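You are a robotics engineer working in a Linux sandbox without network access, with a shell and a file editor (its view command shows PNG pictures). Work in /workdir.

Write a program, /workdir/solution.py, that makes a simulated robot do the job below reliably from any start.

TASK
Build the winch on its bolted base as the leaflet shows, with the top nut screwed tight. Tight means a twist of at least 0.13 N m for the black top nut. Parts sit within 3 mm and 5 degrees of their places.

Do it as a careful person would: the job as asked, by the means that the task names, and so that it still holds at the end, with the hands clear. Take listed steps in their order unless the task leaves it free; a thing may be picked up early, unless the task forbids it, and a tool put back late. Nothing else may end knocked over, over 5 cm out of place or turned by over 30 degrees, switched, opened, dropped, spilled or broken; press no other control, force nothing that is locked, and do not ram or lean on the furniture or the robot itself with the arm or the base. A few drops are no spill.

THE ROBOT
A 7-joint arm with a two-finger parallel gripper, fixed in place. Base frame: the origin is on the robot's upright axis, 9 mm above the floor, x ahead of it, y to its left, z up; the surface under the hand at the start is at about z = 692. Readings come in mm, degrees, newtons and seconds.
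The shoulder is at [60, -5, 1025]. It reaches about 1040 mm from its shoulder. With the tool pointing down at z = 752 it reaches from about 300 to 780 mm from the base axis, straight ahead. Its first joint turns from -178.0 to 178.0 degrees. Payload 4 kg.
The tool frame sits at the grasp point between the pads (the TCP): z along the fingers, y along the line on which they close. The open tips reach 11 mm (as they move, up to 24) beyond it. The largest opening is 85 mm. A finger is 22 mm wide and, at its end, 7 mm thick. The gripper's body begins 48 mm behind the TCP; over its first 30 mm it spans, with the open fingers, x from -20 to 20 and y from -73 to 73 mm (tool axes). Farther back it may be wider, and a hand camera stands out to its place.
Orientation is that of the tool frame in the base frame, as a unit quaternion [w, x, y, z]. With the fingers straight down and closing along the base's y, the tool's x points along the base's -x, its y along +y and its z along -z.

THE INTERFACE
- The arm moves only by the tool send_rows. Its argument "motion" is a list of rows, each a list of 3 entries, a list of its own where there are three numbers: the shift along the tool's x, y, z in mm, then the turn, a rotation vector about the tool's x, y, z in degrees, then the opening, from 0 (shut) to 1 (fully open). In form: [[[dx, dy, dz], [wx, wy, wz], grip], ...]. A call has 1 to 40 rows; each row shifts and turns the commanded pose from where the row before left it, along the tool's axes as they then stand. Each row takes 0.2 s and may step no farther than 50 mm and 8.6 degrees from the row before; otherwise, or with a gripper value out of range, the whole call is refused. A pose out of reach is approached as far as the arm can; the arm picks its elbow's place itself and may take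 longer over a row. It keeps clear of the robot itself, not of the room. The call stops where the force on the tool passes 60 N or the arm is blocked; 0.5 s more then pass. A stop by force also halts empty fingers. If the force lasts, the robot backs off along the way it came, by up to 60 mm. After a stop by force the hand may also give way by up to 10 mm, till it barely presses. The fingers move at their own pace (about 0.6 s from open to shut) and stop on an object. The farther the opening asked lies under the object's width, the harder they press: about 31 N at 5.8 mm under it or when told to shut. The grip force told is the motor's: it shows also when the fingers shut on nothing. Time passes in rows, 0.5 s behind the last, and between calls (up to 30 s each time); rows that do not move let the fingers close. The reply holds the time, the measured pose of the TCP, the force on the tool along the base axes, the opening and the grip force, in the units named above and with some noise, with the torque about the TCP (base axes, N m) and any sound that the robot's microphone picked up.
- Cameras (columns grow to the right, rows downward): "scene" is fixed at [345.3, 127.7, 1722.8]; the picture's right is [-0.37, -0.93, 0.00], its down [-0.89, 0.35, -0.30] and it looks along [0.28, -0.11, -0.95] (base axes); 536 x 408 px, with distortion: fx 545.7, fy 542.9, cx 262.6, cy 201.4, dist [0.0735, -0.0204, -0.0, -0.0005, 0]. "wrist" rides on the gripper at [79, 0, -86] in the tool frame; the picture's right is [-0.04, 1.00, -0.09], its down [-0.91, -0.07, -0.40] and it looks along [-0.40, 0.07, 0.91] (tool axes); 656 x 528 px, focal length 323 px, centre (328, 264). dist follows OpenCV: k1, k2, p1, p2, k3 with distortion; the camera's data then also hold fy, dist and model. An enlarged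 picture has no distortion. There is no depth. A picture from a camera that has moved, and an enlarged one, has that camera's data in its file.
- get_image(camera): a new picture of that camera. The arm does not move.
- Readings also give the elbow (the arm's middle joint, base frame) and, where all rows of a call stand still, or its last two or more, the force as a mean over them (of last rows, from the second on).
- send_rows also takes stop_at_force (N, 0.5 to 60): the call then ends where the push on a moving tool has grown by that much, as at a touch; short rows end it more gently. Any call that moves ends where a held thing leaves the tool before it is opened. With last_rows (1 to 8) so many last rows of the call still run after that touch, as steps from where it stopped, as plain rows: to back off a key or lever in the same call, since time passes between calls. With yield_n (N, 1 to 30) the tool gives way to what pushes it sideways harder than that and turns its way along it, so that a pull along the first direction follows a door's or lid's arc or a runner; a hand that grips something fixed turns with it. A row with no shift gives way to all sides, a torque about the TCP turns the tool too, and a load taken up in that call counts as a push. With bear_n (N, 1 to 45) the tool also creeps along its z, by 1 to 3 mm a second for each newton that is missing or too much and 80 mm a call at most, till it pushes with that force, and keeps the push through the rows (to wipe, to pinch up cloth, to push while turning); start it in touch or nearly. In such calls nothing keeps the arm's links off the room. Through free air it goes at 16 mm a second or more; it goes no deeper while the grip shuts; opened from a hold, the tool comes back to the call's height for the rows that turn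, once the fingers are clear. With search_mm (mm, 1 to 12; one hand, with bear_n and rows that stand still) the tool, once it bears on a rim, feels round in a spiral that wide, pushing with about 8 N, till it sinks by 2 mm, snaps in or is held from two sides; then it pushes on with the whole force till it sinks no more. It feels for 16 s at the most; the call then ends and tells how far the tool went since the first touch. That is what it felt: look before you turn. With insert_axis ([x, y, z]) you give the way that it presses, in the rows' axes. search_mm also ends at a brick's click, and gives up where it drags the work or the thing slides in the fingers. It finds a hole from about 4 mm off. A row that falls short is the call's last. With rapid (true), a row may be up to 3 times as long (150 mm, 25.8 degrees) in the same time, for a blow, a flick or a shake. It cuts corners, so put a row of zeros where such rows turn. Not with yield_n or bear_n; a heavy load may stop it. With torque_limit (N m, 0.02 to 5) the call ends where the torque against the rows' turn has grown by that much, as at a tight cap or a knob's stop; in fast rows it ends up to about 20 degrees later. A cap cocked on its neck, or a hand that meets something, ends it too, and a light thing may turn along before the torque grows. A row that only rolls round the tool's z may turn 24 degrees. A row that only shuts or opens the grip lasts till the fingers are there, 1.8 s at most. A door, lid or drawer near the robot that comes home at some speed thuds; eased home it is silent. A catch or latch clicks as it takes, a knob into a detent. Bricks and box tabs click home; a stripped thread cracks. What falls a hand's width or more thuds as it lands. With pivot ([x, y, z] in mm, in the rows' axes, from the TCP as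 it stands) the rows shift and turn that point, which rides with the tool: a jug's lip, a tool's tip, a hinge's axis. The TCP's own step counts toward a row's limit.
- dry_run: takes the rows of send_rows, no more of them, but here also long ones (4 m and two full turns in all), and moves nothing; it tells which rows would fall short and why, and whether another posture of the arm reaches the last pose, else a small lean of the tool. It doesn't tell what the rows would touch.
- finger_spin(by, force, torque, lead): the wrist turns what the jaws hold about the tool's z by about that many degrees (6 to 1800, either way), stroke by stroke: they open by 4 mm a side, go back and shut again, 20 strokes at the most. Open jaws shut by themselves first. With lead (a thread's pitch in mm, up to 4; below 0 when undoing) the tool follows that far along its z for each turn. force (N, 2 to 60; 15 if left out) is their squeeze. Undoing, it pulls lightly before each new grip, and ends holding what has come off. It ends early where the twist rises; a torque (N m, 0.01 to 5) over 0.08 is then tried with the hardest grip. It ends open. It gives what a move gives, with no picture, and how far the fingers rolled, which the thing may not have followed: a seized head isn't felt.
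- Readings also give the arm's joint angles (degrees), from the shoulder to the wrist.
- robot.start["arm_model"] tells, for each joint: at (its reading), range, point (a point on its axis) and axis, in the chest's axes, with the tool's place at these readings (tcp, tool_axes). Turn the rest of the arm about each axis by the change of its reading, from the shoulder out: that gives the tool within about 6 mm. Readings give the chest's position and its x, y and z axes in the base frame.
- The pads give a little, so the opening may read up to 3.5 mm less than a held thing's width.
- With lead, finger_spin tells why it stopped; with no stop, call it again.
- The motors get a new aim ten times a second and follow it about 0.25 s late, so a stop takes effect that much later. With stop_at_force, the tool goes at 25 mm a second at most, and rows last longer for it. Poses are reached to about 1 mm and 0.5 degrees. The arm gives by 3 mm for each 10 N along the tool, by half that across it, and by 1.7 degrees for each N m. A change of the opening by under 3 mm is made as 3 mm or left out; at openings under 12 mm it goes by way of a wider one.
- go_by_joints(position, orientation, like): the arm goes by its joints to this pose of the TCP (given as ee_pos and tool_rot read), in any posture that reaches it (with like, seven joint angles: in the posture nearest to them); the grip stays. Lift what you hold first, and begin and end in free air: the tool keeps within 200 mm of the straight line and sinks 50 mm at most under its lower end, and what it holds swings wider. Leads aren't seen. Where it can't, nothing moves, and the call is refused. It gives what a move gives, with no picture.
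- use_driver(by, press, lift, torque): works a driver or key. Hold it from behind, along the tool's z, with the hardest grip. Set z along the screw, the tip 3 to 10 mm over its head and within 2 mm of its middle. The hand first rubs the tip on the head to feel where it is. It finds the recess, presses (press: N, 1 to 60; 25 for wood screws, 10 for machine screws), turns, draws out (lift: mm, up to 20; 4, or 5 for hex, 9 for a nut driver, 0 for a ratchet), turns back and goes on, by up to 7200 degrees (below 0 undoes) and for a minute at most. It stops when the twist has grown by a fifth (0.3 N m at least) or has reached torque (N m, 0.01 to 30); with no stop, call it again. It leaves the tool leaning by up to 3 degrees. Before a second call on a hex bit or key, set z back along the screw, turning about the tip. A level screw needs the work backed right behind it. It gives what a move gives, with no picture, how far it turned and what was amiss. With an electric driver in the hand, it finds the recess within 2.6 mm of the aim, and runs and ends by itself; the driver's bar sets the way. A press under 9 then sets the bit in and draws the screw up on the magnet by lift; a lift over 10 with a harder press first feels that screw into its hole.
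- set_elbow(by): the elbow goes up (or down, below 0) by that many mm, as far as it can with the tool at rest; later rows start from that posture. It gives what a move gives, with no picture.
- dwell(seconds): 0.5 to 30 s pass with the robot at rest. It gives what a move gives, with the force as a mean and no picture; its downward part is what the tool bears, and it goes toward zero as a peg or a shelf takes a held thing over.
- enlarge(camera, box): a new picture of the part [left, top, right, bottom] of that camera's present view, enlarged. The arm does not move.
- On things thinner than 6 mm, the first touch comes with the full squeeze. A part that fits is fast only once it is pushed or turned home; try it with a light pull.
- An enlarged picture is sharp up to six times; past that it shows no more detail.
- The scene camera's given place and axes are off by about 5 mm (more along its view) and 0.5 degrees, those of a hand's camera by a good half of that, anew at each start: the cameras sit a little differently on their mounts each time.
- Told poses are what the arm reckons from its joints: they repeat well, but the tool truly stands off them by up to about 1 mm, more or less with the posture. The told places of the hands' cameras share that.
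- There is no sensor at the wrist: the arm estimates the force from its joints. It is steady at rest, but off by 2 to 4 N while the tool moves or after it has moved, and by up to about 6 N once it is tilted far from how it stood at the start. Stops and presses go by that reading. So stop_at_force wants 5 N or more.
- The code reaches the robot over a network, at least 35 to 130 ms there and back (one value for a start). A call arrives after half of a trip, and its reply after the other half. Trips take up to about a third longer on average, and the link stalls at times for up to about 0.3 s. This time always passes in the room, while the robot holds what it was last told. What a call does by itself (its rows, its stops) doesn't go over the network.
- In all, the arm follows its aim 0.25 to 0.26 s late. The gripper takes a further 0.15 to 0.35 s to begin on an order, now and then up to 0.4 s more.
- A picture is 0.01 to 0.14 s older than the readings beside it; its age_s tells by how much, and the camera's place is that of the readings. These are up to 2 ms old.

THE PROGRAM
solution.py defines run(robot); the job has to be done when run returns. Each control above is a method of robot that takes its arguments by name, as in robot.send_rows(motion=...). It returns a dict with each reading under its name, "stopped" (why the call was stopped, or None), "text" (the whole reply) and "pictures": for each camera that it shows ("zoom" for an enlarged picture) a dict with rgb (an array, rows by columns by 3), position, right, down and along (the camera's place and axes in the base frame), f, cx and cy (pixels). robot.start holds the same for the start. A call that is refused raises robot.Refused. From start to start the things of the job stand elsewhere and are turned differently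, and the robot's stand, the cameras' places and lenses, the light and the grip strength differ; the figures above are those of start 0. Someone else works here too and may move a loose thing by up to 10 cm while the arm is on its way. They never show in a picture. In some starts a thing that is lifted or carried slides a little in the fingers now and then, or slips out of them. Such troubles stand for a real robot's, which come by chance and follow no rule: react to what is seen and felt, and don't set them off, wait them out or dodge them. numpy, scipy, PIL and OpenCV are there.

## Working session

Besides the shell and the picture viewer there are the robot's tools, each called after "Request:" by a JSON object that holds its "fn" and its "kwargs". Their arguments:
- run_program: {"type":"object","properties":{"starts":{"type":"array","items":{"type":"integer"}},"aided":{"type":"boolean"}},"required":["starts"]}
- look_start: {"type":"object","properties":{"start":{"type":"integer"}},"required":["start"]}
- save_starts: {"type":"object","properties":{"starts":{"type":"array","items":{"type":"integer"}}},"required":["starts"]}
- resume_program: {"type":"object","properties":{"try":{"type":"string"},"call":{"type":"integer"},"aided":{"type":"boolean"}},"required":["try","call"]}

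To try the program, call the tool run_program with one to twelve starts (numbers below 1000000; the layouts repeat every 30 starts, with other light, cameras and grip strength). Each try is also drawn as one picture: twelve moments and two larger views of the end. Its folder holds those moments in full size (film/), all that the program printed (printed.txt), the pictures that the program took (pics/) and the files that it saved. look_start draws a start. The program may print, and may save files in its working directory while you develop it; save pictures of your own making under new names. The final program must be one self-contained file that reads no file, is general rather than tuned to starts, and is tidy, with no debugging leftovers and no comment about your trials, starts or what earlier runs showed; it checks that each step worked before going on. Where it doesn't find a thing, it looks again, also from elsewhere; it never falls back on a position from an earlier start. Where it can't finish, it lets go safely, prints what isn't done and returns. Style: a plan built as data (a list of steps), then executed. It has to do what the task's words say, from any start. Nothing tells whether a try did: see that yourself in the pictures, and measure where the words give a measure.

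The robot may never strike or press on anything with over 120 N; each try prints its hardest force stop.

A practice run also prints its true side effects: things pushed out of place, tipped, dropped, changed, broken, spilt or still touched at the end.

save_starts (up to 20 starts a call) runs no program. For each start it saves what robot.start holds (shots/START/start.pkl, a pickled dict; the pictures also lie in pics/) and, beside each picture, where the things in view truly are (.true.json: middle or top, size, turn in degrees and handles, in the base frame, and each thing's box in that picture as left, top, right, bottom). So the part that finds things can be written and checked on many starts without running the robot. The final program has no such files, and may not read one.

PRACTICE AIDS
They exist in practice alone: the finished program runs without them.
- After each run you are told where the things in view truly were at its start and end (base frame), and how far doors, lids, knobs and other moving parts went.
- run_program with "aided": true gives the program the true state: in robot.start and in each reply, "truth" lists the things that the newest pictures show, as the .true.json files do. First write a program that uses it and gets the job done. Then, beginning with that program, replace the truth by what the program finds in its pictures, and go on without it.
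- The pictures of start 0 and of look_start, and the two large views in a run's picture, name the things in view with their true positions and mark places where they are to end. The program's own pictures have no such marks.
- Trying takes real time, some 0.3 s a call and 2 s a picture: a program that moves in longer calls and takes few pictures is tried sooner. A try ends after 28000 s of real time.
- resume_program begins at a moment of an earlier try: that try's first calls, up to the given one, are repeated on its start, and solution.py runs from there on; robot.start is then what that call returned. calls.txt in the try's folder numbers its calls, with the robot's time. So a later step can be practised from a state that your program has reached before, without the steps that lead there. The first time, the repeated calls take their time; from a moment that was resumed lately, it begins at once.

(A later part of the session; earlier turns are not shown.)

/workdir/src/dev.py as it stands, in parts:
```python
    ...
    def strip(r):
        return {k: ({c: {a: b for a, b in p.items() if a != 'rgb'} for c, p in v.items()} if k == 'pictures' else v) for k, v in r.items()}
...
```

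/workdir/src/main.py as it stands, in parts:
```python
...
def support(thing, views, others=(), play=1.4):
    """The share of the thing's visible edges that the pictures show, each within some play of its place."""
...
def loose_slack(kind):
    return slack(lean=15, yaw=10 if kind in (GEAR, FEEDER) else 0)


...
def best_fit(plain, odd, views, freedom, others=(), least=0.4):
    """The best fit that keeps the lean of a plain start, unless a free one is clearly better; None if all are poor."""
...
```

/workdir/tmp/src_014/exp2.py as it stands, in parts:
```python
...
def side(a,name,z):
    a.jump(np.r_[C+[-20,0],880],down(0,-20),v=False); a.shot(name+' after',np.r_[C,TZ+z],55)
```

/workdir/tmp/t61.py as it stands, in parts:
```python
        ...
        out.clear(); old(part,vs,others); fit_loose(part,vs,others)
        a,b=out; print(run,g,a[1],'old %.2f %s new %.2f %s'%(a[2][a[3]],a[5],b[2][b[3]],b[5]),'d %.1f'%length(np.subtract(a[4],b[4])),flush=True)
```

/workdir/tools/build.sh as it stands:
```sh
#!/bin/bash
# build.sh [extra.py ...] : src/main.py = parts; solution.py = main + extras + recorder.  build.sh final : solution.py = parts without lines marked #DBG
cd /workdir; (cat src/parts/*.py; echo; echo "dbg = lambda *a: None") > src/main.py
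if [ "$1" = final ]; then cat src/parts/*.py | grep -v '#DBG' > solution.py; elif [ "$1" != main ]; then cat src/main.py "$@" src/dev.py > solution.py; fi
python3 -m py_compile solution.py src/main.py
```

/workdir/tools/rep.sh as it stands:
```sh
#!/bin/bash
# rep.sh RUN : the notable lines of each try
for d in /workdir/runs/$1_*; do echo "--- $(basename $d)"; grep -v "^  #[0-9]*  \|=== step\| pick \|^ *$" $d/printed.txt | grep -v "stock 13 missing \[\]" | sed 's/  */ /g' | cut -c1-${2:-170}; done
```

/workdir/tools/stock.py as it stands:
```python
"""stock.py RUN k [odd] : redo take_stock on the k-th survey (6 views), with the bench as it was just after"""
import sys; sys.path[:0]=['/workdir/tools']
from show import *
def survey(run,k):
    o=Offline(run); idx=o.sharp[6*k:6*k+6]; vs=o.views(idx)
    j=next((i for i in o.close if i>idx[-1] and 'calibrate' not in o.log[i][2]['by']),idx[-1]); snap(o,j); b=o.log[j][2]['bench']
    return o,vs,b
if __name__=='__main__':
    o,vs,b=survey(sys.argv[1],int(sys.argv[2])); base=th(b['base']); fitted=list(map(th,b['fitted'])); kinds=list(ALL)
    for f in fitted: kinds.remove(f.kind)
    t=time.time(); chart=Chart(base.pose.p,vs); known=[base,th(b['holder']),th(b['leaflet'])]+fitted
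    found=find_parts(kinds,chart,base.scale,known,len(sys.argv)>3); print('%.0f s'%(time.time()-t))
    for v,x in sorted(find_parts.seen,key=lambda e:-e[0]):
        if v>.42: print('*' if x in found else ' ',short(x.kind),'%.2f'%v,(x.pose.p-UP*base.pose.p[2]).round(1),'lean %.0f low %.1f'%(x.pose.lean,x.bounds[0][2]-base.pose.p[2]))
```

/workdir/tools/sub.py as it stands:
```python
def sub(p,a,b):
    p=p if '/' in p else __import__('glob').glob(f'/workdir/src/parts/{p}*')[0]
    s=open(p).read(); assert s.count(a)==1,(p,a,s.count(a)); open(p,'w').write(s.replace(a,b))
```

```bash
cd /workdir && export OMP_NUM_THREADS=1 OPENBLAS_NUM_THREADS=1; python3 - <<'E'
import sys; sys.path[:0]=['tools']
from sub import sub
sub('35','''def fit_loose(part, views, others):
    """The loose part near where it is thought to be; None if the views don't show it."""
''','''def fit_near(part, views, others):
    """The best fit of a part near this pose; one that lies askew is also tried tipped to every side."""
''')
sub('35','''    return best_fit(level, starts[bool(level):], views, loose_slack(part.kind), others)
''','''    return best_fit(level, starts[bool(level):], views, loose_slack(part.kind), others, least=-1)


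def fit_loose(part, views, others):
    """The loose part near where it is thought to be; None if the views don't show it."""
    for least in (0.6, 0.4):
        part = fit_near(part, views, others)
        if support(part, views, others, play=0.4) > least:
            return part
    return None
''')
E
tools/build.sh main; sed -i 's/a,b=out;/a,b=out[0],out[-1];/' tmp/t61.py; (timeout 250 python3 tmp/t61.py 036_start66 036_start68 036_start79 > tmp/o1.txt 2>&1 &) ; time timeout 350 python3 tmp/t61.py 035_start41  > tmp/o2.txt 2>&1; sleep 5; cat tmp/o1.txt tmp/o2.txt
```

```text
036_start66 [460, 462] feeder arm old 0.49 lean 15.5 new 0.75 lean 31.3 d 3.8
036_start66 [472, 474] feeder arm old 0.47 lean 15.6 new 0.73 lean 31.4 d 3.4
036_start66 [523, 525] feeder arm old 0.83 lean 17.8 new 0.86 lean 17.9 d 0.0
036_start68 [434, 436] feeder arm old 0.46 lean 37.9 new 0.66 lean 48.1 d 3.0
036_start79 [101, 103] feeder arm old 0.80 lean 0.0 new 0.80 lean 0.0 d 0.0
036_start79 [429, 431] er upper jaw old 0.86 lean 175.1 new 0.86 lean 175.1 d 0.0
036_start79 [434, 436] er upper jaw old 0.85 lean 174.7 new 0.85 lean 174.8 d 0.1
036_start79 [517, 519] er upper jaw old 0.87 lean 179.7 new 0.87 lean 179.7 d 0.0
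036_start79 [522, 524] er upper jaw old 0.87 lean 179.3 new 0.87 lean 179.3 d 0.0
036_start79 [607, 609] er upper jaw old 0.86 lean 179.4 new 0.87 lean 179.2 d 0.1
036_start79 [612, 614] er upper jaw old 0.86 lean 179.7 new 0.86 lean 179.5 d 0.1
036_start79 [690, 692] feeder arm old 0.81 lean 17.3 new 0.81 lean 17.3 d 0.0
036_start79 [742, 744] feeder arm old 0.76 lean 17.4 new 0.77 lean 17.3 d 0.0
035_start41 [63, 65] feeder arm old 0.81 lean 6.8 new 0.83 lean 7.9 d 0.1
035_start41 [583, 585] er upper jaw old 0.84 lean 17.5 new 0.85 lean 17.4 d 0.2
035_start41 [607, 609] feeder arm old 0.83 lean 18.0 new 0.83 lean 18.0 d 0.0
035_start41 [691, 693] feeder arm old 0.84 lean 179.0 new 0.83 lean 179.3 d 0.0
035_start41 [696, 698] feeder arm old 0.83 lean 179.4 new 0.83 lean 179.4 d 0.0
035_start41 [781, 783] feeder arm old 0.81 lean 179.7 new 0.81 lean 179.7 d 0.0
035_start41 [786, 788] feeder arm old 0.81 lean 179.6 new 0.81 lean 179.7 d 0.0
035_start41 [838, 840] feeder arm old 0.87 lean 17.3 new 0.88 lean 17.5 d 0.0
035_start41 [1047, 1049] inch spindle old 0.76 lean 85.5 new 0.76 lean 85.5 d 0.0
035_start41 [1052, 1054] inch spindle old 0.76 lean 85.6 new 0.77 lean 85.6 d 0.0
035_start41 [1124, 1126] inch spindle old 0.76 lean 86.2 new 0.79 lean 86.1 d 0.0
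035_start41 [1129, 1131] inch spindle old 0.77 lean 86.1 new 0.78 lean 86.1 d 0.0
035_start41 [1202, 1204] inch spindle old 0.69 lean 85.6 new 0.69 lean 85.6 d 0.0
035_start41 [1286, 1288] inch spindle old 0.82 lean 74.0 new 0.85 lean 74.1 d 0.1
035_start41 [1291, 1293] inch spindle old 0.83 lean 73.9 new 0.83 lean 73.9 d 0.0
035_start41 [1374, 1376] inch spindle old 0.76 lean 85.3 new 0.76 lean 85.3 d 0.0
real	1m10.331s
user	1m9.500s
sys	0m0.251s
```

```bash
cd /workdir && tools/build.sh && awk 'length>125' solution.py | grep -v DBG | head
```

```text
        return {k: ({c: {a: b for a, b in p.items() if a != 'rgb'} for c, p in v.items()} if k == 'pictures' else v) for k, v in r.items()}
                    log[-1][2]['bench'] = dict(errors=b.arm.errors.copy(), base=th(b.base), holder=th(b.holder), leaflet=th(b.leaflet), held=th(b.held), loose=list(map(th, b.loose)), fitted=list(map(th, b.fitted)))
```

Request:
{"fn": "run_program", "kwargs": {"starts": [96,98,67,71,74,77]}}

```text
start 96: the program ran to its end; ended at 877 s after 460 calls; force stops 0; side effects: none; picture: runs/037_start96/film.png
truly, at the start (base frame, mm): brass gear middle [442.0, 192.0, 824.0], turned -67.0 degrees; brass gear middle [439.0, -86.0, 824.0], turned -129.0 degrees; white thrust washer middle [527.0, -148.0, 841.0], turned -100.0 degrees; roller bearing middle [507.0, 148.0, 826.0], turned -97.0 degrees; roller bearing middle [392.0, 255.0, 826.0], turned -156.0 degrees; blue spacer middle [465.0, 367.0, 823.0], turned -27.0 degrees; winch drum middle [641.0, 307.0, 849.0], turned 119.0 degrees; black lower jaw middle [692.0, -239.0, 825.0], turned 155.0 degrees; red stripper ring middle [523.0, 253.0, 822.0], turned -180.0 degrees; silver upper jaw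 middle [739.0, -71.0, 824.0], turned -64.0 degrees; feeder arm middle [567.0, -256.0, 826.0], turned -88.0 degrees; winch spindle middle [801.0, -247.0, 861.0], turned 65.0 degrees; black top nut middle [565.0, 439.0, 825.0], turned 167.0 degrees; wooden parts holder middle [515.0, -233.0, 840.0], turned -98.0 degrees
truly, at the end (base frame, mm): winch drum middle [585.0, 30.0, 872.0], turned 89.0 degrees; black lower jaw middle [586.0, 29.0, 912.0], turned 170.0 degrees; silver upper jaw middle [585.0, 29.0, 925.0], turned -64.0 degrees; feeder arm middle [588.0, 16.0, 925.0], turned -80.0 degrees; winch spindle middle [586.0, 29.0, 925.0], turned 80.0 degrees; black top nut middle [585.0, 30.0, 948.0], turned -105.0 degrees; wooden parts holder middle [515.0, -233.0, 840.0], turned -98.0 degrees
                                                                                                                                                                                                                                                                                                                                                                                                                                                                                                                                                                                                                                                                                                                                                                                                                                                                                                                                                                                                                                                                                                                                                                                                                                                                                                                                                                                                                                                                                                                                                                                                                                               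                                                                                                                                                                                                                                                                                                                                                                                                                                                                                                                                                                                                                                                                                                                                                                                                                                                                                                                             
real 914 s, cpu 153 s

start 98: the program ran to its end; ended at 953 s after 517 calls; force stops 0; side effects: none; picture: runs/037_start98/film.png
truly, at the start (base frame, mm): brass gear middle [574.0, 358.0, 778.0], turned 27.0 degrees; brass gear middle [574.0, 249.0, 778.0], turned -97.0 degrees; white thrust washer middle [482.0, -34.0, 794.0], turned -64.0 degrees; roller bearing middle [672.0, 282.0, 780.0], turned -39.0 degrees; roller bearing middle [494.0, 73.0, 780.0], turned 4.0 degrees; blue spacer middle [779.0, 110.0, 777.0], turned 5.0 degrees; winch drum middle [682.0, 406.0, 802.0], turned 7.0 degrees; black lower jaw middle [467.0, 228.0, 779.0], turned 3.0 degrees; red stripper ring middle [786.0, 216.0, 776.0], turned -137.0 degrees; silver upper jaw middle [720.0, -109.0, 778.0], turned 39.0 degrees; feeder arm middle [625.0, 37.0, 782.0], turned 131.0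 degrees; winch spindle middle [553.0, -171.0, 825.0], turned 49.0 degrees; black top nut middle [396.0, 453.0, 778.0], turned 49.0 degrees; bottle cap middle [329.0, 302.0, 973.0], turned 78.0 degrees; vinegar bottle middle [329.0, 302.0, 875.0], turned 78.0 degrees; wooden parts holder middle [516.0, -117.0, 793.0], turned -68.0 degrees
truly, at the end (base frame, mm): winch drum middle [644.0, 141.0, 824.0], turned -8.0 degrees; black lower jaw middle [644.0, 141.0, 861.0], turned -12.0 degrees; silver upper jaw middle [644.0, 141.0, 875.0], turned 70.0 degrees; feeder arm middle [646.0, 126.0, 875.0], turned -80.0 degrees; winch spindle middle [644.0, 141.0, 874.0], turned 79.0 degrees; black top nut middle [643.0, 141.0, 896.0], turned 135.0 degrees; bottle cap middle [329.0, 302.0, 973.0], turned 78.0 degrees; vinegar bottle middle [329.0, 302.0, 875.0], turned 78.0 degrees; wooden parts holder middle [516.0, -117.0, 793.0], turned -68.0 degrees
                                                                                                                                                                                                                                                                                                                                                                                                                                                                                                                                                                                                                                                                                                                                                                                                                                                                                                                                                                                                                                                                                                                                                                                                                                                                                                                                                                                                                                                                                       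                                                                                                                                                                                                                                                                                                                                                                                                                                                                                                                                                                                                                                                                                                                                                                                                                                                                                                                                                                                                                                                                                     
real 986 s, cpu 180 s

start 67: the program ran to its end; ended at 1051 s after 574 calls; force stops 0; side effects: none; picture: runs/037_start67/film.png
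truly, at the start (base frame, mm): brass gear middle [682.0, -282.0, 751.0], turned -40.0 degrees; brass gear middle [577.0, -293.0, 751.0], turned -43.0 degrees; white thrust washer middle [509.0, -124.0, 768.0], turned 60.0 degrees; roller bearing middle [620.0, 199.0, 753.0], turned -40.0 degrees; roller bearing middle [505.0, 233.0, 753.0], turned 72.0 degrees; blue spacer middle [720.0, 95.0, 750.0], turned 140.0 degrees; winch drum middle [598.0, 448.0, 776.0], turned 171.0 degrees; black lower jaw middle [653.0, 278.0, 753.0], turned -56.0 degrees; red stripper ring middle [619.0, -120.0, 750.0], turned 5.0 degrees; silver upper jaw middle [382.0, 52.0, 751.0], turned -109.0 degrees; feeder arm middle [388.0, -78.0, 750.0], turned -89.0 degrees; winch spindle middle [672.0, -87.0, 788.0], turned 7.0 degrees; black top nut middle [497.0, 179.0, 752.0], turned -81.0 degrees
truly, at the end (base frame, mm): winch drum middle [568.0, 43.0, 799.0], turned 127.0 degrees; black lower jaw middle [567.0, 42.0, 838.0], turned -85.0 degrees; red stripper ring middle [567.0, 43.0, 839.0], turned 20.0 degrees; silver upper jaw middle [566.0, 43.0, 852.0], turned -124.0 degrees; feeder arm middle [568.0, 29.0, 852.0], turned -88.0 degrees; winch spindle middle [567.0, 42.0, 851.0], turned 22.0 degrees; black top nut middle [567.0, 42.0, 874.0], turned 120.0 degrees; winch leaflet middle [874.0, 48.0, 897.0], turned -89.0 degrees; wooden parts holder middle [490.0, -204.0, 767.0], turned -103.0 degrees
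                                                                                                                                                                                                                                                                                                                                                                                                                                                                                                                                                                                                                                                                                                                                                                                                                                                                                                                                                                                                                                                                                                                                                                                                                                                                                                                                                                                                                                                                                                                                                                                                                                                                                                                                                                                                                                                                                                                                                                                                                                                                                                                                                                                                                                                                                                                                                                                                                                                                                                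                                                                           
real 1059 s, cpu 201 s

start 71: the program ran to its end; ended at 959 s after 524 calls; force stops 0; side effects: none; picture: runs/037_start71/film.png
truly, at the start (base frame, mm): brass gear middle [497.0, 277.0, 797.0], turned -166.0 degrees; brass gear middle [303.0, 313.0, 797.0], turned -23.0 degrees; white thrust washer middle [445.0, -76.0, 814.0], turned -85.0 degrees; roller bearing middle [533.0, 342.0, 799.0], turned 145.0 degrees; roller bearing middle [336.0, 175.0, 799.0], turned -2.0 degrees; blue spacer middle [757.0, -43.0, 796.0], turned 144.0 degrees; winch drum middle [692.0, 325.0, 823.0], turned -103.0 degrees; black lower jaw middle [458.0, 453.0, 798.0], turned -63.0 degrees; red stripper ring middle [633.0, -37.0, 795.0], turned -75.0 degrees; silver upper jaw middle [708.0, -161.0, 797.0], turned -156.0 degrees; feeder arm middle [540.0, 187.0, 804.0], turned 83.0 degrees; winch spindle middle [493.0, 50.0, 835.0], turned -28.0 degrees; black top nut middle [423.0, 188.0, 797.0], turned 178.0 degrees; wooden parts holder middle [463.0, -161.0, 813.0], turned -78.0 degrees
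truly, at the end (base frame, mm): winch drum middle [610.0, 126.0, 847.0], turned -116.0 degrees; black lower jaw middle [611.0, 126.0, 888.0], turned -93.0 degrees; silver upper jaw middle [611.0, 126.0, 903.0], turned -126.0 degrees; feeder arm middle [611.0, 112.0, 903.0], turned -88.0 degrees; winch spindle middle [611.0, 126.0, 902.0], turned -13.0 degrees; black top nut middle [611.0, 126.0, 926.0], turned -139.0 degrees; wooden parts holder middle [463.0, -161.0, 813.0], turned -78.0 degrees; winch leaflet middle [921.0, 142.0, 929.0], turned -87.0 degrees
                                                                                                                                                                                                                                                                                                                                                                                                                                                                                                                                                                                                                                                                                                                                                                                                                                                                                                                                                                                                                                                                                                                                                                                                                                                                                                                                                                                                                                                                                                                                                                                                                                                                                                                                                                                                                                                                                                    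                                                                                                                                                                                                                                                                                                                                                                                                                                                                                                                                                                                                                                                                       
real 1004 s, cpu 180 s

start 74: the program ran to its end; ended at 886 s after 481 calls; force stops 0; side effects: none; picture: runs/037_start74/film.png
truly, at the start (base frame, mm): brass gear middle [699.0, 147.0, 809.0], turned 144.0 degrees; brass gear middle [766.0, -106.0, 809.0], turned 129.0 degrees; white thrust washer middle [529.0, -280.0, 825.0], turned -82.0 degrees; roller bearing middle [417.0, -146.0, 811.0], turned -149.0 degrees; roller bearing middle [559.0, 5.0, 811.0], turned -96.0 degrees; blue spacer middle [833.0, 131.0, 808.0], turned -161.0 degrees; winch drum middle [708.0, 43.0, 834.0], turned -120.0 degrees; black lower jaw middle [673.0, -456.0, 811.0], turned 97.0 degrees; red stripper ring middle [487.0, 219.0, 808.0], turned 14.0 degrees; silver upper jaw middle [655.0, -305.0, 809.0], turned -168.0 degrees; feeder arm middle [734.0, -127.0, 814.0], turned -19.0 degrees; winch spindle middle [484.0, -163.0, 845.0], turned 155.0 degrees; black top nut middle [472.0, 85.0, 810.0], turned -49.0 degrees
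truly, at the end (base frame, mm): winch drum middle [629.0, -128.0, 856.0], turned -136.0 degrees; black lower jaw middle [630.0, -129.0, 893.0], turned 111.0 degrees; red stripper ring middle [630.0, -128.0, 894.0], turned -30.0 degrees; silver upper jaw middle [630.0, -128.0, 907.0], turned -153.0 degrees; feeder arm middle [628.0, -141.0, 907.0], turned -99.0 degrees; winch spindle middle [630.0, -129.0, 906.0], turned 155.0 degrees; black top nut middle [630.0, -128.0, 928.0], turned 20.0 degrees; winch leaflet middle [928.0, -172.0, 948.0], turned -98.0 degrees; wooden parts holder middle [531.0, -361.0, 824.0], turned -89.0 degrees
                                                                                                                                                                                                                                                                                                                                                                                                                                                                                                                                                                                                                                                                                                                                                                                                                                                                                                                                                                                                                                                                                                                                                                                                                                                                                                                                                                                                                                                                                                                                                                                                                                                                                                                                                                                                                        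                                                                                                                                                                                                                                                                                                                                                                                                                                                                                                                                                                                                                                                                                                                                                    
real 877 s, cpu 156 s

start 77: the program ran to its end; ended at 836 s after 429 calls; force stops 0; side effects: none; picture: runs/037_start77/film.png
truly, at the start (base frame, mm): brass gear middle [655.0, -184.0, 649.0], turned 121.0 degrees; brass gear middle [329.0, 49.0, 649.0], turned 141.0 degrees; white thrust washer middle [438.0, -330.0, 665.0], turned 63.0 degrees; roller bearing middle [365.0, 131.0, 651.0], turned 39.0 degrees; roller bearing middle [648.0, -73.0, 651.0], turned 18.0 degrees; blue spacer middle [448.0, -9.0, 648.0], turned -64.0 degrees; winch drum middle [571.0, 100.0, 673.0], turned 56.0 degrees; black lower jaw middle [572.0, -274.0, 650.0], turned -99.0 degrees; red stripper ring middle [343.0, -181.0, 647.0], turned 142.0 degrees; silver upper jaw middle [512.0, 298.0, 649.0], turned 170.0 degrees; feeder arm middle [510.0, -436.0, 647.0], turned -81.0 degrees; winch spindle middle [579.0, -347.0, 684.0], turned -63.0 degrees; black top nut middle [386.0, -3.0, 649.0], turned 127.0 degrees
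truly, at the end (base frame, mm): winch drum middle [540.0, -123.0, 696.0], turned 26.0 degrees; black lower jaw middle [539.0, -123.0, 734.0], turned -84.0 degrees; silver upper jaw middle [539.0, -124.0, 747.0], turned 125.0 degrees; feeder arm middle [537.0, -136.0, 747.0], turned -97.0 degrees; winch spindle middle [539.0, -123.0, 747.0], turned -48.0 degrees; black top nut middle [539.0, -123.0, 769.0], turned -104.0 degrees; winch leaflet middle [812.0, -158.0, 767.0], turned -97.0 degrees; bottle cap middle [239.0, -315.0, 825.0], turned -50.0 degrees
                                                                                                                                                                                                                                                                                                                                                                                                                                                                                                                                                                                                                                                                                                                                                                                                                                                                                                                                                                                                                                                                                                                                                                                                                                                                                                                                                                                                                                                                                                                                                                                                                                                                                                                                                                                                                                                                                                         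                                                                                                                                                                                                                                                                                                                                                                                                                                                                                                                                                                                                                                                                   
real 895 s, cpu 160 s
```

```bash
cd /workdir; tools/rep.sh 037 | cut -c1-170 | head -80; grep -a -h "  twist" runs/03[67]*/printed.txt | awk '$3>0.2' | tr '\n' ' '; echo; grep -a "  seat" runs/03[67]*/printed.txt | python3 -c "
import sys,re,numpy as np
for l in sys.stdin:
    m=re.search(r'\[(.*)\] lean (\S+)',l); v=np.array(list(map(float,m.group(1).split())))
    if np.linalg.norm(v)>1.5 or float(m.group(2))>1: print(l.strip()[5:170])
"
```

```text
--- 037_start67
 #60 base [566.7 42.3 745.4] [1.041 1.041 1.104] yaw -89.0
 #66 moved []
put a gear on the left pin: the brass gear has moved
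 #178 moved []
 #210 stock 12 missing []
 #215 moved []
The winch is built and its top nut is tight.
real 1059 s, cpu 201 s 
--- 037_start71
 #55 base [610.3 126.2 790.3] [1.109 1.109 1.165] yaw -87.0
 #60 park feeder arm
 #80 parked lean 18 low -0.9
put a gear on the right pin: the brass gear has moved
 #153 stock 12 missing []
 #170 ['stopped in row 3: the held thing left the tool; the commanded pose is now the measured one']
put a gear on the right pin: the brass gear isn't in the fingers
 #209 stock 11 missing []
The winch is built and its top nut is tight.
real 1004 s, cpu 180 s 
--- 037_start74
 #33 stock 12 missing ['blue spacer']
 #57 base [ 630.2 -128.5 803. ] [1.03 1.03 1.073] yaw -98.3
 #57 stock 11 missing ['brass gear', 'blue spacer']
 #90 stock 12 missing ['blue spacer']
 0.73 0.73] 12 [721.9, -122.7, 817.3] lean 6.8
The winch is built and its top nut is tight.
real 877 s, cpu 156 s 
--- 037_start77
 #61 base [ 539. -123.9 642.4] [0.99 0.99 1.088] yaw -97.3
The winch is built and its top nut is tight.
real 895 s, cpu 160 s 
--- 037_start96
 #33 stock 12 missing ['winch spindle']
 #55 base [585.4 29.7 817.7] [1.086 1.086 1.116] yaw -79.1
 #55 stock 12 missing ['winch spindle']
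The winch is built and its top nut is tight.
real 914 s, cpu 153 s 
--- 037_start98
 #55 base [643.1 141. 771.6] [1.143 1.143 1.071] yaw -79.9
put on the lower bearing: the roller bearing has moved
 #192 stock 10 missing []
 #296 moved []
 #329 stock 6 missing []
The winch is built and its top nut is tight.
real 986 s, cpu 180 s 
  #490   twist 0.59   #394   twist 0.56   #620   twist 0.54   #497   twist 0.25   #519   twist 0.54   #378   twist 0.22   #408   twist 0.78   #816   twist 0.27   #835   twist 0.52   #537   twist 0.73   #494   twist 0.88   #451   twist 0.81   #397   twist 0.88   #430   twist 0.61   #477   twist 0.35   #487   twist 0.79 
037_start71/printed.txt:  #104   seat [-0.7 -0.  -1.5] lean 0.0 yaw -3.0
037_start71/printed.txt:  #261   seat [-0.7 -0.7 -1.8] lean 0.0 yaw -0.0
037_start74/printed.txt:  #415   seat [-0.1  0.1 -1.5] lean 0.0 yaw 0.0
037_start96/printed.txt:  #112   seat [-0.3 -0.7 -1.3] lean 0.0 yaw 4.0
037_start96/printed.txt:  #213   seat [ 0.5 -1.1 -1.2] lean 0.0 yaw -0.0
```

```bash
cd /workdir && python3 - <<'E'
import re,glob,numpy as np
rows={}
for f in sorted(glob.glob('runs/03[5-7]_*/printed.txt')):
    prev=''
    for l in open(f,errors='ignore'):
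        if '  seat [' in l:
            m=re.search(r'\[(.*)\] lean (\S+) yaw (\S+)',l); v=list(map(float,m.group(1).split()))
            k=re.search(r'fit (.*?) \[',prev); rows.setdefault(k.group(1) if k else '?',[]).append(v+[np.linalg.norm(v),float(m.group(3))])
        prev=l
for k,v in rows.items():
    v=np.array(v); print('%-14s'%k,len(v),'mean',v.mean(0).round(1),'sd',v.std(0).round(2),'max',np.abs(v).max(0).round(1))
E
grep -a "  seat" runs/037_start71/printed.txt; grep -a "screw\|twist" runs/037_start98/printed.txt | grep -v pick | cut -c1-140
```

```text
brass gear     32 mean [-0.   0.  -0.2  0.6 -0.2] sd [0.32 0.29 0.57 0.39 5.44] max [ 0.7  0.7  1.5  1.7 11.2]
hrust washer   16 mean [-0.   0.1 -0.5  0.7  0. ] sd [0.27 0.44 0.41 0.32 0.  ] max [0.5 0.8 1.3 1.5 0. ]
ller bearing   32 mean [ 0.  -0.1 -0.1  0.8  0. ] sd [0.4  0.45 0.66 0.32 0.  ] max [0.9 0.9 1.8 2.1 0. ]
blue spacer    16 mean [ 0.1 -0.2 -0.2  0.7  0. ] sd [0.32 0.41 0.51 0.4  0.  ] max [0.8 1.1 1.2 1.7 0. ]
winch drum     16 mean [0.  0.2 0.2 0.9 0. ] sd [0.36 0.8  0.17 0.34 0.  ] max [0.9 1.4 0.5 1.4 0. ]
ck lower jaw   16 mean [ 0.1  0.2 -0.2  0.5  0. ] sd [0.2  0.32 0.19 0.17 0.  ] max [0.5 0.6 0.7 0.8 0. ]
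tripper ring   16 mean [-0.   0.2  0.3  0.7  0. ] sd [0.4  0.41 0.33 0.27 0.  ] max [1.  0.9 0.8 1.2 0. ]
er upper jaw   16 mean [0.  0.  0.3 0.6 0. ] sd [0.29 0.35 0.27 0.16 0.  ] max [0.5 0.6 0.6 0.8 0. ]
feeder arm     15 mean [0.1 0.1 0.1 0.6 0.5] sd [0.32 0.33 0.46 0.3  0.75] max [0.7 0.6 1.1 1.3 2.4]
lack top nut   28 mean [ 0.  -0.  -0.1  0.7  0. ] sd [0.15 0.16 0.74 0.39 0.  ] max [0.3 0.4 1.5 1.5 0. ]
inch spindle   14 mean [ 0.1  0.2 -0.2  0.6  0. ] sd [0.31 0.26 0.46 0.28 0.  ] max [0.7 0.6 1.3 1.3 0. ]
  #104   seat [-0.7 -0.  -1.5] lean 0.0 yaw -3.0
  #177   seat [ 0.3 -0.4 -1.4] lean 0.0 yaw -6.4
  #235   seat [ 0.2 -0.8 -1.2] lean 0.0 yaw -0.0
  #261   seat [-0.7 -0.7 -1.8] lean 0.0 yaw -0.0
  #286   seat [-0.2 -0.6 -1. ] lean 0.0 yaw -0.0
  #310   seat [ 0.2 -0.9 -1.1] lean 0.0 yaw -0.0
  #335   seat [ 0.5 -0.7  0.1] lean 0.0 yaw -0.0
  #359   seat [ 0.1  0.4 -0.7] lean 0.0 yaw -0.0
  #383   seat [ 0.4  0.9 -0.1] lean 0.0 yaw -0.0
  #407   seat [-0.   0.3  0.2] lean 0.0 yaw -0.0
  #434   seat [-0.3 -0.1 -0.4] lean 0.0 yaw -0.1
  #460   seat [ 0.  -0.3 -1.2] lean 0.0 yaw -0.0
  #498   seat [ 0.2 -0.1 -0.4] lean 0.0 yaw -0.0
  #522   seat [-0.   0.2 -0.5] lean 0.0 yaw -0.0
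  #445   screw 105 z 148.0 [-3.6  1.5  3.8] 
  #451 === step 13 screw the top nut tight attempt 0
  #458   screw 190 z 147.8 [ 0.4 -0.4 -0.4] 
  #459   twist 0.07
  #464   screw 190 z 146.6 [-2.  -0.3  0.1] 
  #465   twist 0.03
  #470   screw 190 z 146.1 [ 0.8  0.5 -1. ] 
  #471   twist 0.19
  #476   screw 190 z 145.6 [-3.1  0.8  0.5] 
  #477   twist 0.35
  #482   screw 84 z 145.6 [-0.9 -0.4 -0.2] stopped in row 18: the torque grew by th
  #483   screw 0 z 145.6 [-0.7 -0.9 -0.2] 
  #484   screw 0 z 145.6 [-0.7 -0.8  0.2] 
  #485   screw 0 z 145.6 [-0.5 -1.1  0.2] 
  #486   screw 1 z 145.6 [-0.5 -1.   0.2] 
  #487   twist 0.79
```

Request:
{"fn": "run_program", "kwargs": {"starts": [72,73,75,80,81,82]}}

```text
start 72: the program ran to its end; ended at 844 s after 427 calls; force stops 0; side effects: none; picture: runs/038_start72/film.png
truly, at the start (base frame, mm): brass gear middle [697.0, 67.0, 716.0], turned 149.0 degrees; brass gear middle [580.0, 139.0, 716.0], turned -135.0 degrees; white thrust washer middle [533.0, -247.0, 733.0], turned -94.0 degrees; roller bearing middle [757.0, 98.0, 718.0], turned 42.0 degrees; roller bearing middle [470.0, 4.0, 718.0], turned -112.0 degrees; blue spacer middle [744.0, -112.0, 715.0], turned 56.0 degrees; winch drum middle [813.0, 228.0, 741.0], turned -100.0 degrees; black lower jaw middle [745.0, -218.0, 718.0], turned -30.0 degrees; red stripper ring middle [425.0, 157.0, 715.0], turned -169.0 degrees; silver upper jaw middle [726.0, -360.0, 716.0], turned 30.0 degrees; feeder arm middle [579.0, 25.0, 721.0], turned 88.0 degrees; winch spindle middle [413.0, -181.0, 752.0], turned 95.0 degrees; black top nut middle [494.0, -85.0, 717.0], turned -105.0 degrees; bottle cap middle [372.0, -58.0, 907.0],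 turned 162.0 degrees; vinegar bottle middle [372.0, -58.0, 812.0], turned 162.0 degrees; wooden parts holder middle [507.0, -324.0, 732.0], turned -109.0 degrees
truly, at the end (base frame, mm): winch drum middle [646.0, -61.0, 764.0], turned -119.0 degrees; black lower jaw middle [644.0, -61.0, 802.0], turned -15.0 degrees; silver upper jaw middle [644.0, -61.0, 816.0], turned 60.0 degrees; feeder arm middle [642.0, -74.0, 816.0], turned -102.0 degrees; winch spindle middle [644.0, -61.0, 815.0], turned 125.0 degrees; black top nut middle [644.0, -61.0, 838.0], turned -28.0 degrees; bottle cap middle [372.0, -58.0, 907.0], turned 162.0 degrees; vinegar bottle middle [372.0, -58.0, 812.0], turned 162.0 degrees; wooden parts holder middle [507.0, -324.0, 732.0], turned -109.0 degrees; winch leaflet middle [969.0, -74.0, 848.0], turned -99.0 degrees
                                                                                                                                                                                                                                                                                                                                                                                                                                                                                                                                                                                                                                                                                                                                                                                                                                                                                                                                                                                                                                                                                                                                                                                                                                                                                                                                                                                                                                                                                                                                                                                                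                                                                                                                                                                                                                                                                                                                                                                                                                                                                                                                                                                                                                                                                                                                                                                                                                                                                                                                                                                            
real 941 s, cpu 170 s

start 73: the program ran to its end; ended at 925 s after 472 calls; force stops 0; side effects: none; picture: runs/038_start73/film.png
truly, at the start (base frame, mm): brass gear middle [618.0, 101.0, 709.0], turned -159.0 degrees; brass gear middle [819.0, -50.0, 709.0], turned -77.0 degrees; white thrust washer middle [660.0, -230.0, 724.0], turned 55.0 degrees; roller bearing middle [769.0, -192.0, 711.0], turned -115.0 degrees; roller bearing middle [572.0, 186.0, 711.0], turned 28.0 degrees; blue spacer middle [821.0, 197.0, 708.0], turned 44.0 degrees; winch drum middle [737.0, 106.0, 731.0], turned 177.0 degrees; black lower jaw middle [480.0, -190.0, 710.0], turned 25.0 degrees; red stripper ring middle [562.0, -39.0, 708.0], turned 6.0 degrees; silver upper jaw middle [746.0, -322.0, 709.0], turned -160.0 degrees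; feeder arm middle [623.0, -137.0, 713.0], turned 166.0 degrees; winch spindle middle [542.0, -166.0, 741.0], turned 112.0 degrees; black top nut middle [720.0, 268.0, 710.0], turned 38.0 degrees
truly, at the end (base frame, mm): winch drum middle [690.0, -80.0, 751.0], turned 162.0 degrees; black lower jaw middle [689.0, -80.0, 786.0], turned 55.0 degrees; silver upper jaw middle [690.0, -80.0, 798.0], turned -130.0 degrees; feeder arm middle [688.0, -91.0, 798.0], turned -99.0 degrees; winch spindle middle [690.0, -80.0, 797.0], turned 127.0 degrees; black top nut middle [689.0, -80.0, 817.0], turned -15.0 degrees; bottle cap middle [447.0, 152.0, 882.0], turned 59.0 degrees; vinegar bottle middle [447.0, 152.0, 796.0], turned 59.0 degrees; winch leaflet middle [940.0, -158.0, 834.0], turned -97.0 degrees; wooden parts holder middle [624.0, -289.0, 723.0], turned -121.0 degrees
                                                                                                                                                                                                                                                                                                                                                                                                                                                                                                                                                                                                                                                                                                                                                                                                                                                                                                                                                                                                                                                                                                                                                                                                                                                                                                                                                                                                                                                                                                                                                                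                                                                                                                                                                                                                                                                                                                                                                                                                                                                                                                                                                                                                                                                                                                                                                                                                                                                                                                                                                                                            
real 964 s, cpu 152 s

start 75: the program ran to its end; ended at 948 s after 488 calls; force stops 0; side effects: none; picture: runs/038_start75/film.png
truly, at the start (base frame, mm): brass gear middle [476.0, 215.0, 689.0], turned -53.0 degrees; brass gear middle [540.0, 280.0, 689.0], turned 80.0 degrees; white thrust washer middle [583.0, -91.0, 705.0], turned -105.0 degrees; roller bearing middle [487.0, 479.0, 691.0], turned -178.0 degrees; roller bearing middle [502.0, 364.0, 691.0], turned -124.0 degrees; blue spacer middle [541.0, 221.0, 688.0], turned -174.0 degrees; winch drum middle [657.0, 305.0, 713.0], turned -172.0 degrees; black lower jaw middle [688.0, -117.0, 690.0], turned 111.0 degrees; red stripper ring middle [491.0, -35.0, 688.0], turned 19.0 degrees; silver upper jaw middle [771.0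, -42.0, 689.0], turned 179.0 degrees; feeder arm middle [573.0, 36.0, 703.0], turned -75.0 degrees; winch spindle middle [786.0, -158.0, 724.0], turned -176.0 degrees; black top nut middle [769.0, 129.0, 690.0], turned -170.0 degrees; wooden parts holder middle [578.0, -170.0, 704.0], turned -94.0 degrees; bottle cap middle [347.0, 261.0, 867.0], turned 22.0 degrees; vinegar bottle middle [347.0, 261.0, 778.0], turned 22.0 degrees
truly, at the end (base frame, mm): winch drum middle [624.0, 71.0, 734.0], turned 158.0 degrees; black lower jaw middle [625.0, 70.0, 771.0], turned 126.0 degrees; silver upper jaw middle [625.0, 71.0, 784.0], turned 178.0 degrees; feeder arm middle [626.0, 58.0, 784.0], turned -83.0 degrees; winch spindle middle [625.0, 71.0, 784.0], turned -161.0 degrees; black top nut middle [624.0, 71.0, 805.0], turned -21.0 degrees; wooden parts holder middle [578.0, -170.0, 704.0], turned -94.0 degrees; bottle cap middle [347.0, 261.0, 867.0], turned 22.0 degrees; winch leaflet middle [918.0, 117.0, 809.0], turned -83.0 degrees; vinegar bottle middle [347.0, 261.0, 778.0], turned 22.0 degrees
                                                                                                                                                                                                                                                                                                                                                                                                                                                                                                                                                                                                                                                                                                                                                                                                                                                                                                                                                                                                                                                                                                                                                                                                                                                                                                                        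                                                                                                                                                                                                                                                                                                                                                                                                                                                                                                                                                                                                                                                                                                                                                                                                                                                                                                                                                                                                                                                                                                                                                                                                                                                   
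real 1007 s, cpu 173 s

start 80: the program ran to its end; ended at 1038 s after 568 calls; force stops 0; side effects: none; picture: runs/038_start80/film.png
truly, at the start (base frame, mm): brass gear middle [469.0, 4.0, 820.0], turned -168.0 degrees; brass gear middle [471.0, 350.0, 820.0], turned -118.0 degrees; white thrust washer middle [525.0, -134.0, 838.0], turned -44.0 degrees; roller bearing middle [658.0, 158.0, 822.0], turned 103.0 degrees; roller bearing middle [429.0, 115.0, 822.0], turned 103.0 degrees; blue spacer middle [436.0, -96.0, 819.0], turned 34.0 degrees; winch drum middle [701.0, 248.0, 847.0], turned 20.0 degrees; black lower jaw middle [566.0, 193.0, 822.0], turned 165.0 degrees; red stripper ring middle [684.0, -295.0, 819.0], turned 64.0 degrees; silver upper jaw middle [738.0, -105.0, 820.0], turned -177.0 degrees; feeder arm middle [609.0, -367.0, 818.0], turned -149.0 degrees; winch spindle middle [765.0, -252.0, 859.0], turned -95.0 degrees; black top nut middle [419.0, -225.0, 821.0], turned -99.0 degrees; bottle cap middle [368.0, 262.0, 1010.0], turned -33.0 degrees; vinegar bottle middle [368.0, 262.0, 915.0], turned -33.0 degrees
truly, at the end (base frame, mm): winch drum middle [611.0, 28.0, 871.0], turned 5.0 degrees; black lower jaw middle [611.0, 27.0, 912.0], turned 150.0 degrees; silver upper jaw middle [611.0, 28.0, 926.0], turned -162.0 degrees; feeder arm middle [613.0, 14.0, 927.0], turned -83.0 degrees; winch spindle middle [611.0, 27.0, 926.0], turned -80.0 degrees; black top nut middle [611.0, 27.0, 950.0], turned -167.0 degrees; bottle cap middle [368.0, 262.0, 1010.0], turned -33.0 degrees; vinegar bottle middle [368.0, 262.0, 915.0], turned -33.0 degrees; winch leaflet middle [909.0, 68.0, 950.0], turned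 -82.0 degrees; wooden parts holder middle [560.0, -201.0, 837.0], turned -62.0 degrees
                                                                                                                                                                                                                                                                                                                                                                                                                                                                                                                                                                                                                                                                                                                                                                                                                                                                                                                                                                                                                                                                                                                                                                                                                                                                                                                                                                                                                                                                                                                                                                                                                                                                                                                                                                                                                                                                                                                                                                                                                                                                                                                                                                                                                                                                                                                                                                                                        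                                                                                                                                                                   
real 1092 s, cpu 190 s

start 81: the program ran to its end; ended at 972 s after 515 calls; force stops 0; side effects: none; picture: runs/038_start81/film.png
truly, at the start (base frame, mm): brass gear middle [803.0, -60.0, 746.0], turned -56.0 degrees; brass gear middle [713.0, 333.0, 746.0], turned -25.0 degrees; white thrust washer middle [608.0, -120.0, 761.0], turned -118.0 degrees; roller bearing middle [609.0, 269.0, 748.0], turned 117.0 degrees; roller bearing middle [733.0, -125.0, 748.0], turned -146.0 degrees; blue spacer middle [581.0, 411.0, 745.0], turned -138.0 degrees; winch drum middle [780.0, 246.0, 768.0], turned -161.0 degrees; black lower jaw middle [720.0, -239.0, 747.0], turned 20.0 degrees; red stripper ring middle [780.0, 108.0, 744.0], turned -140.0 degrees; silver upper jaw middle [478.0, -106.0, 746.0], turned 67.0 degrees; feeder arm middle [601.0, 12.0, 753.0], turned 174.0 degrees; winch spindle middle [651.0, -185.0, 778.0], turned -84.0 degrees; black top nut middle [519.0, 112.0, 746.0], turned -44.0 degrees; bottle cap middle [460.0, 276.0, 924.0], turned -9.0 degrees; wooden parts holder middle [594.0, -195.0, 760.0], turned -101.0 degrees
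truly, at the end (base frame, mm): winch drum middle [671.0, 35.0, 789.0], turned -176.0 degrees; black lower jaw middle [672.0, 35.0, 823.0], turned 34.0 degrees; silver upper jaw middle [671.0, 35.0, 835.0], turned 82.0 degrees; feeder arm middle [672.0, 22.0, 835.0], turned -91.0 degrees; winch spindle middle [671.0, 35.0, 835.0], turned -70.0 degrees; black top nut middle [671.0, 35.0, 855.0], turned 6.0 degrees; wooden parts holder middle [594.0, -195.0, 760.0], turned -101.0 degrees; bottle cap middle [460.0, 276.0, 924.0], turned -9.0 degrees; winch leaflet middle [958.0, -8.0, 877.0], turned -91.0 degrees; vinegar bottle middle [460.0, 276.0, 835.0], turned -9.0 degrees
                                                                                                                                                                                                                                                                                                                                                                                                                                                                                                                                                                                                                                                                                                                                                                                                                                                                                                                                                                                                                                                                                                                                                                                                                                                                                                                                                                                                                                                                                                                                                                                                                                                                                                                                                                                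                                                                                                                                                                                                                                                                                                                                                                                                                                                                                                                                                                                                                                                                                                                                                                                           
real 1019 s, cpu 171 s

start 82: the program ran to its end; ended at 1096 s after 614 calls; force stops 0; side effects: none; picture: runs/038_start82/film.png
truly, at the start (base frame, mm): brass gear middle [307.0, -10.0, 741.0], turned -34.0 degrees; brass gear middle [468.0, 389.0, 741.0], turned -103.0 degrees; white thrust washer middle [471.0, -49.0, 757.0], turned 80.0 degrees; roller bearing middle [468.0, 258.0, 743.0], turned -167.0 degrees; roller bearing middle [480.0, 465.0, 743.0], turned -119.0 degrees; blue spacer middle [347.0, 179.0, 741.0], turned 92.0 degrees; winch drum middle [641.0, 380.0, 765.0], turned -169.0 degrees; black lower jaw middle [714.0, -173.0, 743.0], turned 151.0 degrees; red stripper ring middle [627.0, -93.0, 740.0], turned -52.0 degrees; silver upper jaw middle [593.0, -187.0, 741.0], turned 21.0 degrees; feeder arm middle [578.0, 21.0, 748.0], turned -150.0 degrees; winch spindle middle [567.0, -260.0, 775.0], turned 110.0 degrees; black top nut middle [278.0, 191.0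, 742.0], turned 166.0 degrees; bottle cap middle [323.0, 312.0, 916.0], turned 91.0 degrees; vinegar bottle middle [323.0, 312.0, 829.0], turned 91.0 degrees
truly, at the end (base frame, mm): winch drum middle [543.0, 115.0, 786.0], turned 176.0 degrees; black lower jaw middle [543.0, 115.0, 821.0], turned -179.0 degrees; red stripper ring middle [543.0, 115.0, 823.0], turned -22.0 degrees; silver upper jaw middle [543.0, 115.0, 834.0], turned 22.0 degrees; feeder arm middle [544.0, 101.0, 834.0], turned -87.0 degrees; winch spindle middle [544.0, 115.0, 834.0], turned 155.0 degrees; black top nut middle [543.0, 114.0, 855.0], turned 130.0 degrees; wooden parts holder middle [450.0, -127.0, 756.0], turned -105.0 degrees; bottle cap middle [323.0, 312.0, 916.0], turned 91.0 degrees; vinegar bottle middle [323.0, 312.0, 829.0], turned 91.0 degrees; winch leaflet middle [835.0, 145.0, 862.0], turned -89.0 degrees
                                                                                                                                                                                                                                                                                                                                                                                                                                                                                                                                                                                                                                                                                                                                                                                                                                                                                                                                                                                                                                                                                                                                                                                                                                                                                                                                                                                                                                                                                                                                 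                                                                                                                                                                                                                                                                                                                                                                                                                                                                                                                                                                                                                                                                                                                                                                                                                                                                                                                                                                                                                                          
real 1457 s, cpu 518 s
```

```bash
cd /workdir; cp -r src/parts tmp/src_038; tools/rep.sh 038 | cut -c1-170 | head -80; grep -a -h "  twist" runs/038*/printed.txt | awk '$3>0.2' | tr '\n' ' '; grep -a "merits" runs/038_start82/printed.txt | cut -c1-200
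```

```text
--- 038_start72
 #55 base [644.6 -60.4 709.5] [1.031 1.031 1.096] yaw -102.5
 0.91 0.91] 9 [578.8, 11.4, 725.1] lean 7.2
The winch is built and its top nut is tight.
real 941 s, cpu 170 s 
--- 038_start73
 #56 base [689.3 -80.2 703.8] [0.88 0.88 0.977] yaw -98.4
 0.82 0.82] 11 [634.4, -140.4, 717.1] lean 7.3
 #355 park black top nut
 #375 parked lean 0 low -0.0
The winch is built and its top nut is tight.
real 964 s, cpu 152 s 
--- 038_start75
 #58 base [624.5 70.4 683.3] [1.03 1.03 1.047] yaw -82.7
 #63 park feeder arm
 #84 parked lean 18 low -0.7
 #361 park black top nut
 #381 parked lean 0 low 0.1
The winch is built and its top nut is tight.
real 1007 s, cpu 173 s 
--- 038_start80
 #55 base [611.1 27.1 813.1] [0.969 0.969 1.175] yaw -82.3
put a gear on the left pin: the brass gear has moved
 #135 moved []
 #167 stock 12 missing []
 #172 moved []
 #222 moved []
 #254 stock 10 missing []
 #259 moved []
The winch is built and its top nut is tight.
real 1092 s, cpu 190 s 
--- 038_start81
 #55 base [671.2 35.3 740.5] [0.973 0.973 0.988] yaw -91.0
 #60 park feeder arm
 0.82 0.83] 0 [613.3, 11.9, 759.4] lean 0.0
 #80 parked lean 18 low 0.3
put a gear on the left pin: the brass gear isn't in the fingers
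The winch is built and its top nut is tight.
real 1019 s, cpu 171 s 
--- 038_start82
 #33 stock 12 missing ['feeder arm']
 #59 base [542.4 114.6 735.1] [1.034 1.034 1.025] yaw -86.1
 #59 stock 12 missing ['feeder arm']
 #92 stock 12 missing ['feeder arm']
 #195 unwind [9.7, 25.4, 21.3, 117.7, 142.9, -26.1, -126.6] None
 #198 unwound [-19.2, 26.0, -17.2, 116.7, 5.8, 21.3, 13.1]
 #217 unwind [28.3, 21.7, 20.5, 129.4, -116.8, 10.7, 117.8] None
 #220 unwound [10.9, 21.1, -1.3, 128.8, 16.2, -5.1, -13.2]
 #235 moved []
 #268 stock 9 missing []
 #273 moved []
 #299 moved []
 #332 stock 8 missing []
 #337 moved ['feeder arm']
 #483 moved []
 #516 stock 2 missing []
 #521 moved []
The winch is built and its top nut is tight.
real 1457 s, cpu 518 s 
  #397   twist 0.52   #442   twist 0.56   #458   twist 1.21   #538   twist 0.79   #484   twist 0.41   #582   twist 0.54   #33   merits [(' spindle', 0.61, 0)] false [(' bearing', 0.45)]
  #59   merits [(' spindle', 0.62, 0)] false [(' bearing', 0.44)]
  #92   merits [] false []
  #123   merits [('eder arm', 0.61, 48)] false []
  #268   merits [] false []
  #332   merits [] false []
  #516   merits [] false []
```

```bash
cd /workdir && export OMP_NUM_THREADS=1 OPENBLAS_NUM_THREADS=1; awk '/#80 parked/,/step 2/' runs/038_start81/printed.txt | cut -c1-170; echo; awk '/step 1 /,/step 2/' runs/038_start80/printed.txt | cut -c1-170; grep -a "screw\|  twist" runs/038_start81/printed.txt | cut -c1-120
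```

```text
  #80 parked lean 18 low 0.3
  #85   fit brass gear [0.99 0.99 0.99 0.99] 0 [802.7, -59.2, 741.0] lean 0.0
  #85 pick brass gear cost 1.5 tilt 12 twist -7 spare 14 width 32
  #90   before [ 0.36 -0.46  0.  ] support 0.97
put a gear on the left pin: the brass gear isn't in the fingers
  #94 === step 1 put a gear on the left pin attempt 1
  #98   fit brass gear [0.21 0.21 0.2  0.18] 0 [672.1, 70.9, 755.9] lean 0.0
  #131   merits [] false []
  #131 stock 13 missing []
  #136   fit brass gear [0.98 0.98 0.98 0.98] 0 [712.6, 334.4, 741.0] lean 0.0
  #136 pick brass gear cost 1.6 tilt 12 twist -8 spare 14 width 32
  #141   before [ 0.36 -0.22  0.  ] support 0.99
  #147   fit brass gear [0.84 0.83 0.84 0.86] 0 [671.8, 72.0, 812.2] lean 0.2
  #147   held [-0.2  0.2  0.1] [-0.   0.   0.1]
  #150   lower [0.3 0.  0.2] [-1.4  1.7  3.3] gap -0.4 
  #156   fit brass gear [0.88 0.88 0.89 0.9 ] 0 [672.2, 71.9, 759.3] lean 0.0
  #156   seat [-0.4  0.3 -0. ] lean 0.0 yaw 1.0
  #156 === step 2 put a gear on the right pin attempt 0

  #55 === step 1 put a gear on the left pin attempt 0
  #60   fit brass gear [1. 1. 1. 1.] 0 [471.1, 349.6, 814.0] lean 0.0
  #60 pick brass gear cost 1.8 tilt -12 twist 6 spare 14 width 32
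  #65   before [0.44 0.03 0.  ] support 0.00
put a gear on the left pin: the brass gear has moved
  #67 === step 1 put a gear on the left pin attempt 1
  #73   fit brass gear [0. 0. 0. 0.] 0 [472.4, 349.1, 814.0] lean 0.0
  #73   fit brass gear [0. 0. 0. 0.] 0 [472.6, 349.2, 814.1] lean 0.0
  #105   merits [('ass gear', 0.59, 1)] false []
  #105 stock 13 missing []
  #110   fit brass gear [0.98 0.98 0.98 0.98] 0 [469.3, 3.5, 813.9] lean 0.0
  #110 pick brass gear cost 1.8 tilt 25 twist 4 spare 14 width 32
  #115   before [-0.16  0.38  0.  ] support 0.99
  #121   fit brass gear [0.93 0.93 0.92 0.74] 0 [606.1, 63.1, 860.5] lean 0.2
  #121   held [-0.3  0.2 -0.5] [-0.  -0.  -0.2]
  #124   lower [-0.   0.6  0.4] [-3.4  0.1  5.1] gap -0.8 
  #130   fit brass gear [0.9  0.9  0.91 0.9 ] 0 [606.3, 63.3, 835.7] lean 0.0
  #130   seat [-0.5  0.1  0.3] lean 0.0 yaw -7.9
  #130 === step 2 put a gear on the right pin attempt 0
  #424   screw 98 z 139.4 [0.3 1.6 4.5] 
  #430 === step 13 screw the top nut tight attempt 0
  #436   screw 190 z 138.7 [ 0.7  2.6 -0.7] 
  #437   twist 0.00
  #442   screw 190 z 138.3 [-2.6 -0.5  0.5] 
  #443   twist 0.08
  #448   screw 190 z 137.4 [2.3 0.4 0.8] 
  #449   twist -0.03
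  #454   screw 190 z 136.7 [2.9 0.9 0.2] 
  #455   twist -0.01
  #460   screw 161 z 135.8 [0.4 2.  1.4] stopped in row 34: the torque grew by th
  #461   screw 0 z 135.8 [0.4 1.9 1.3] 
  #462   screw 1 z 135.8 [0.3 1.8 0.9] 
  #463   screw 1 z 135.8 [0.2 2.  0.9] 
  #464   screw 1 z 135.8 [0.6 2.  0.9] 
  #465   screw 1 z 135.8 [0.5 1.6 0.6] 
  #466   screw 0 z 135.8 [0.2 1.3 0.9] 
  #467   screw 1 z 135.8 [0.1 1.5 1.2] 
  #468   screw 1 z 135.8 [-0.2  1.5  0.4] 
  #469   screw 1 z 135.8 [-0.4  1.2  0.7] 
  #470   screw 1 z 135.8 [-0.4  1.4  0.1] 
  #471   twist 0.20
  #476   screw 1 z 135.2 [0.1 0.6 0.5] stopped in row 2: the torque grew by the
  #477   screw 0 z 135.2 [0.1 0.3 0.8] 
  #478   screw 1 z 135.2 [0.4 0.1 0.5] 
  #479   screw 1 z 135.2 [0.4 0.3 0.6] 
  #480   screw 1 z 135.2 [0.3 1.2 0.2] 
  #481   screw 0 z 135.2 [0.3 1.3 0.2] 
  #482   screw 1 z 135.2 [-0.1  0.7  0. ] 
  #483   screw 0 z 135.2 [-0.2  0.4 -0.1] 
  #484   twist 0.41
```

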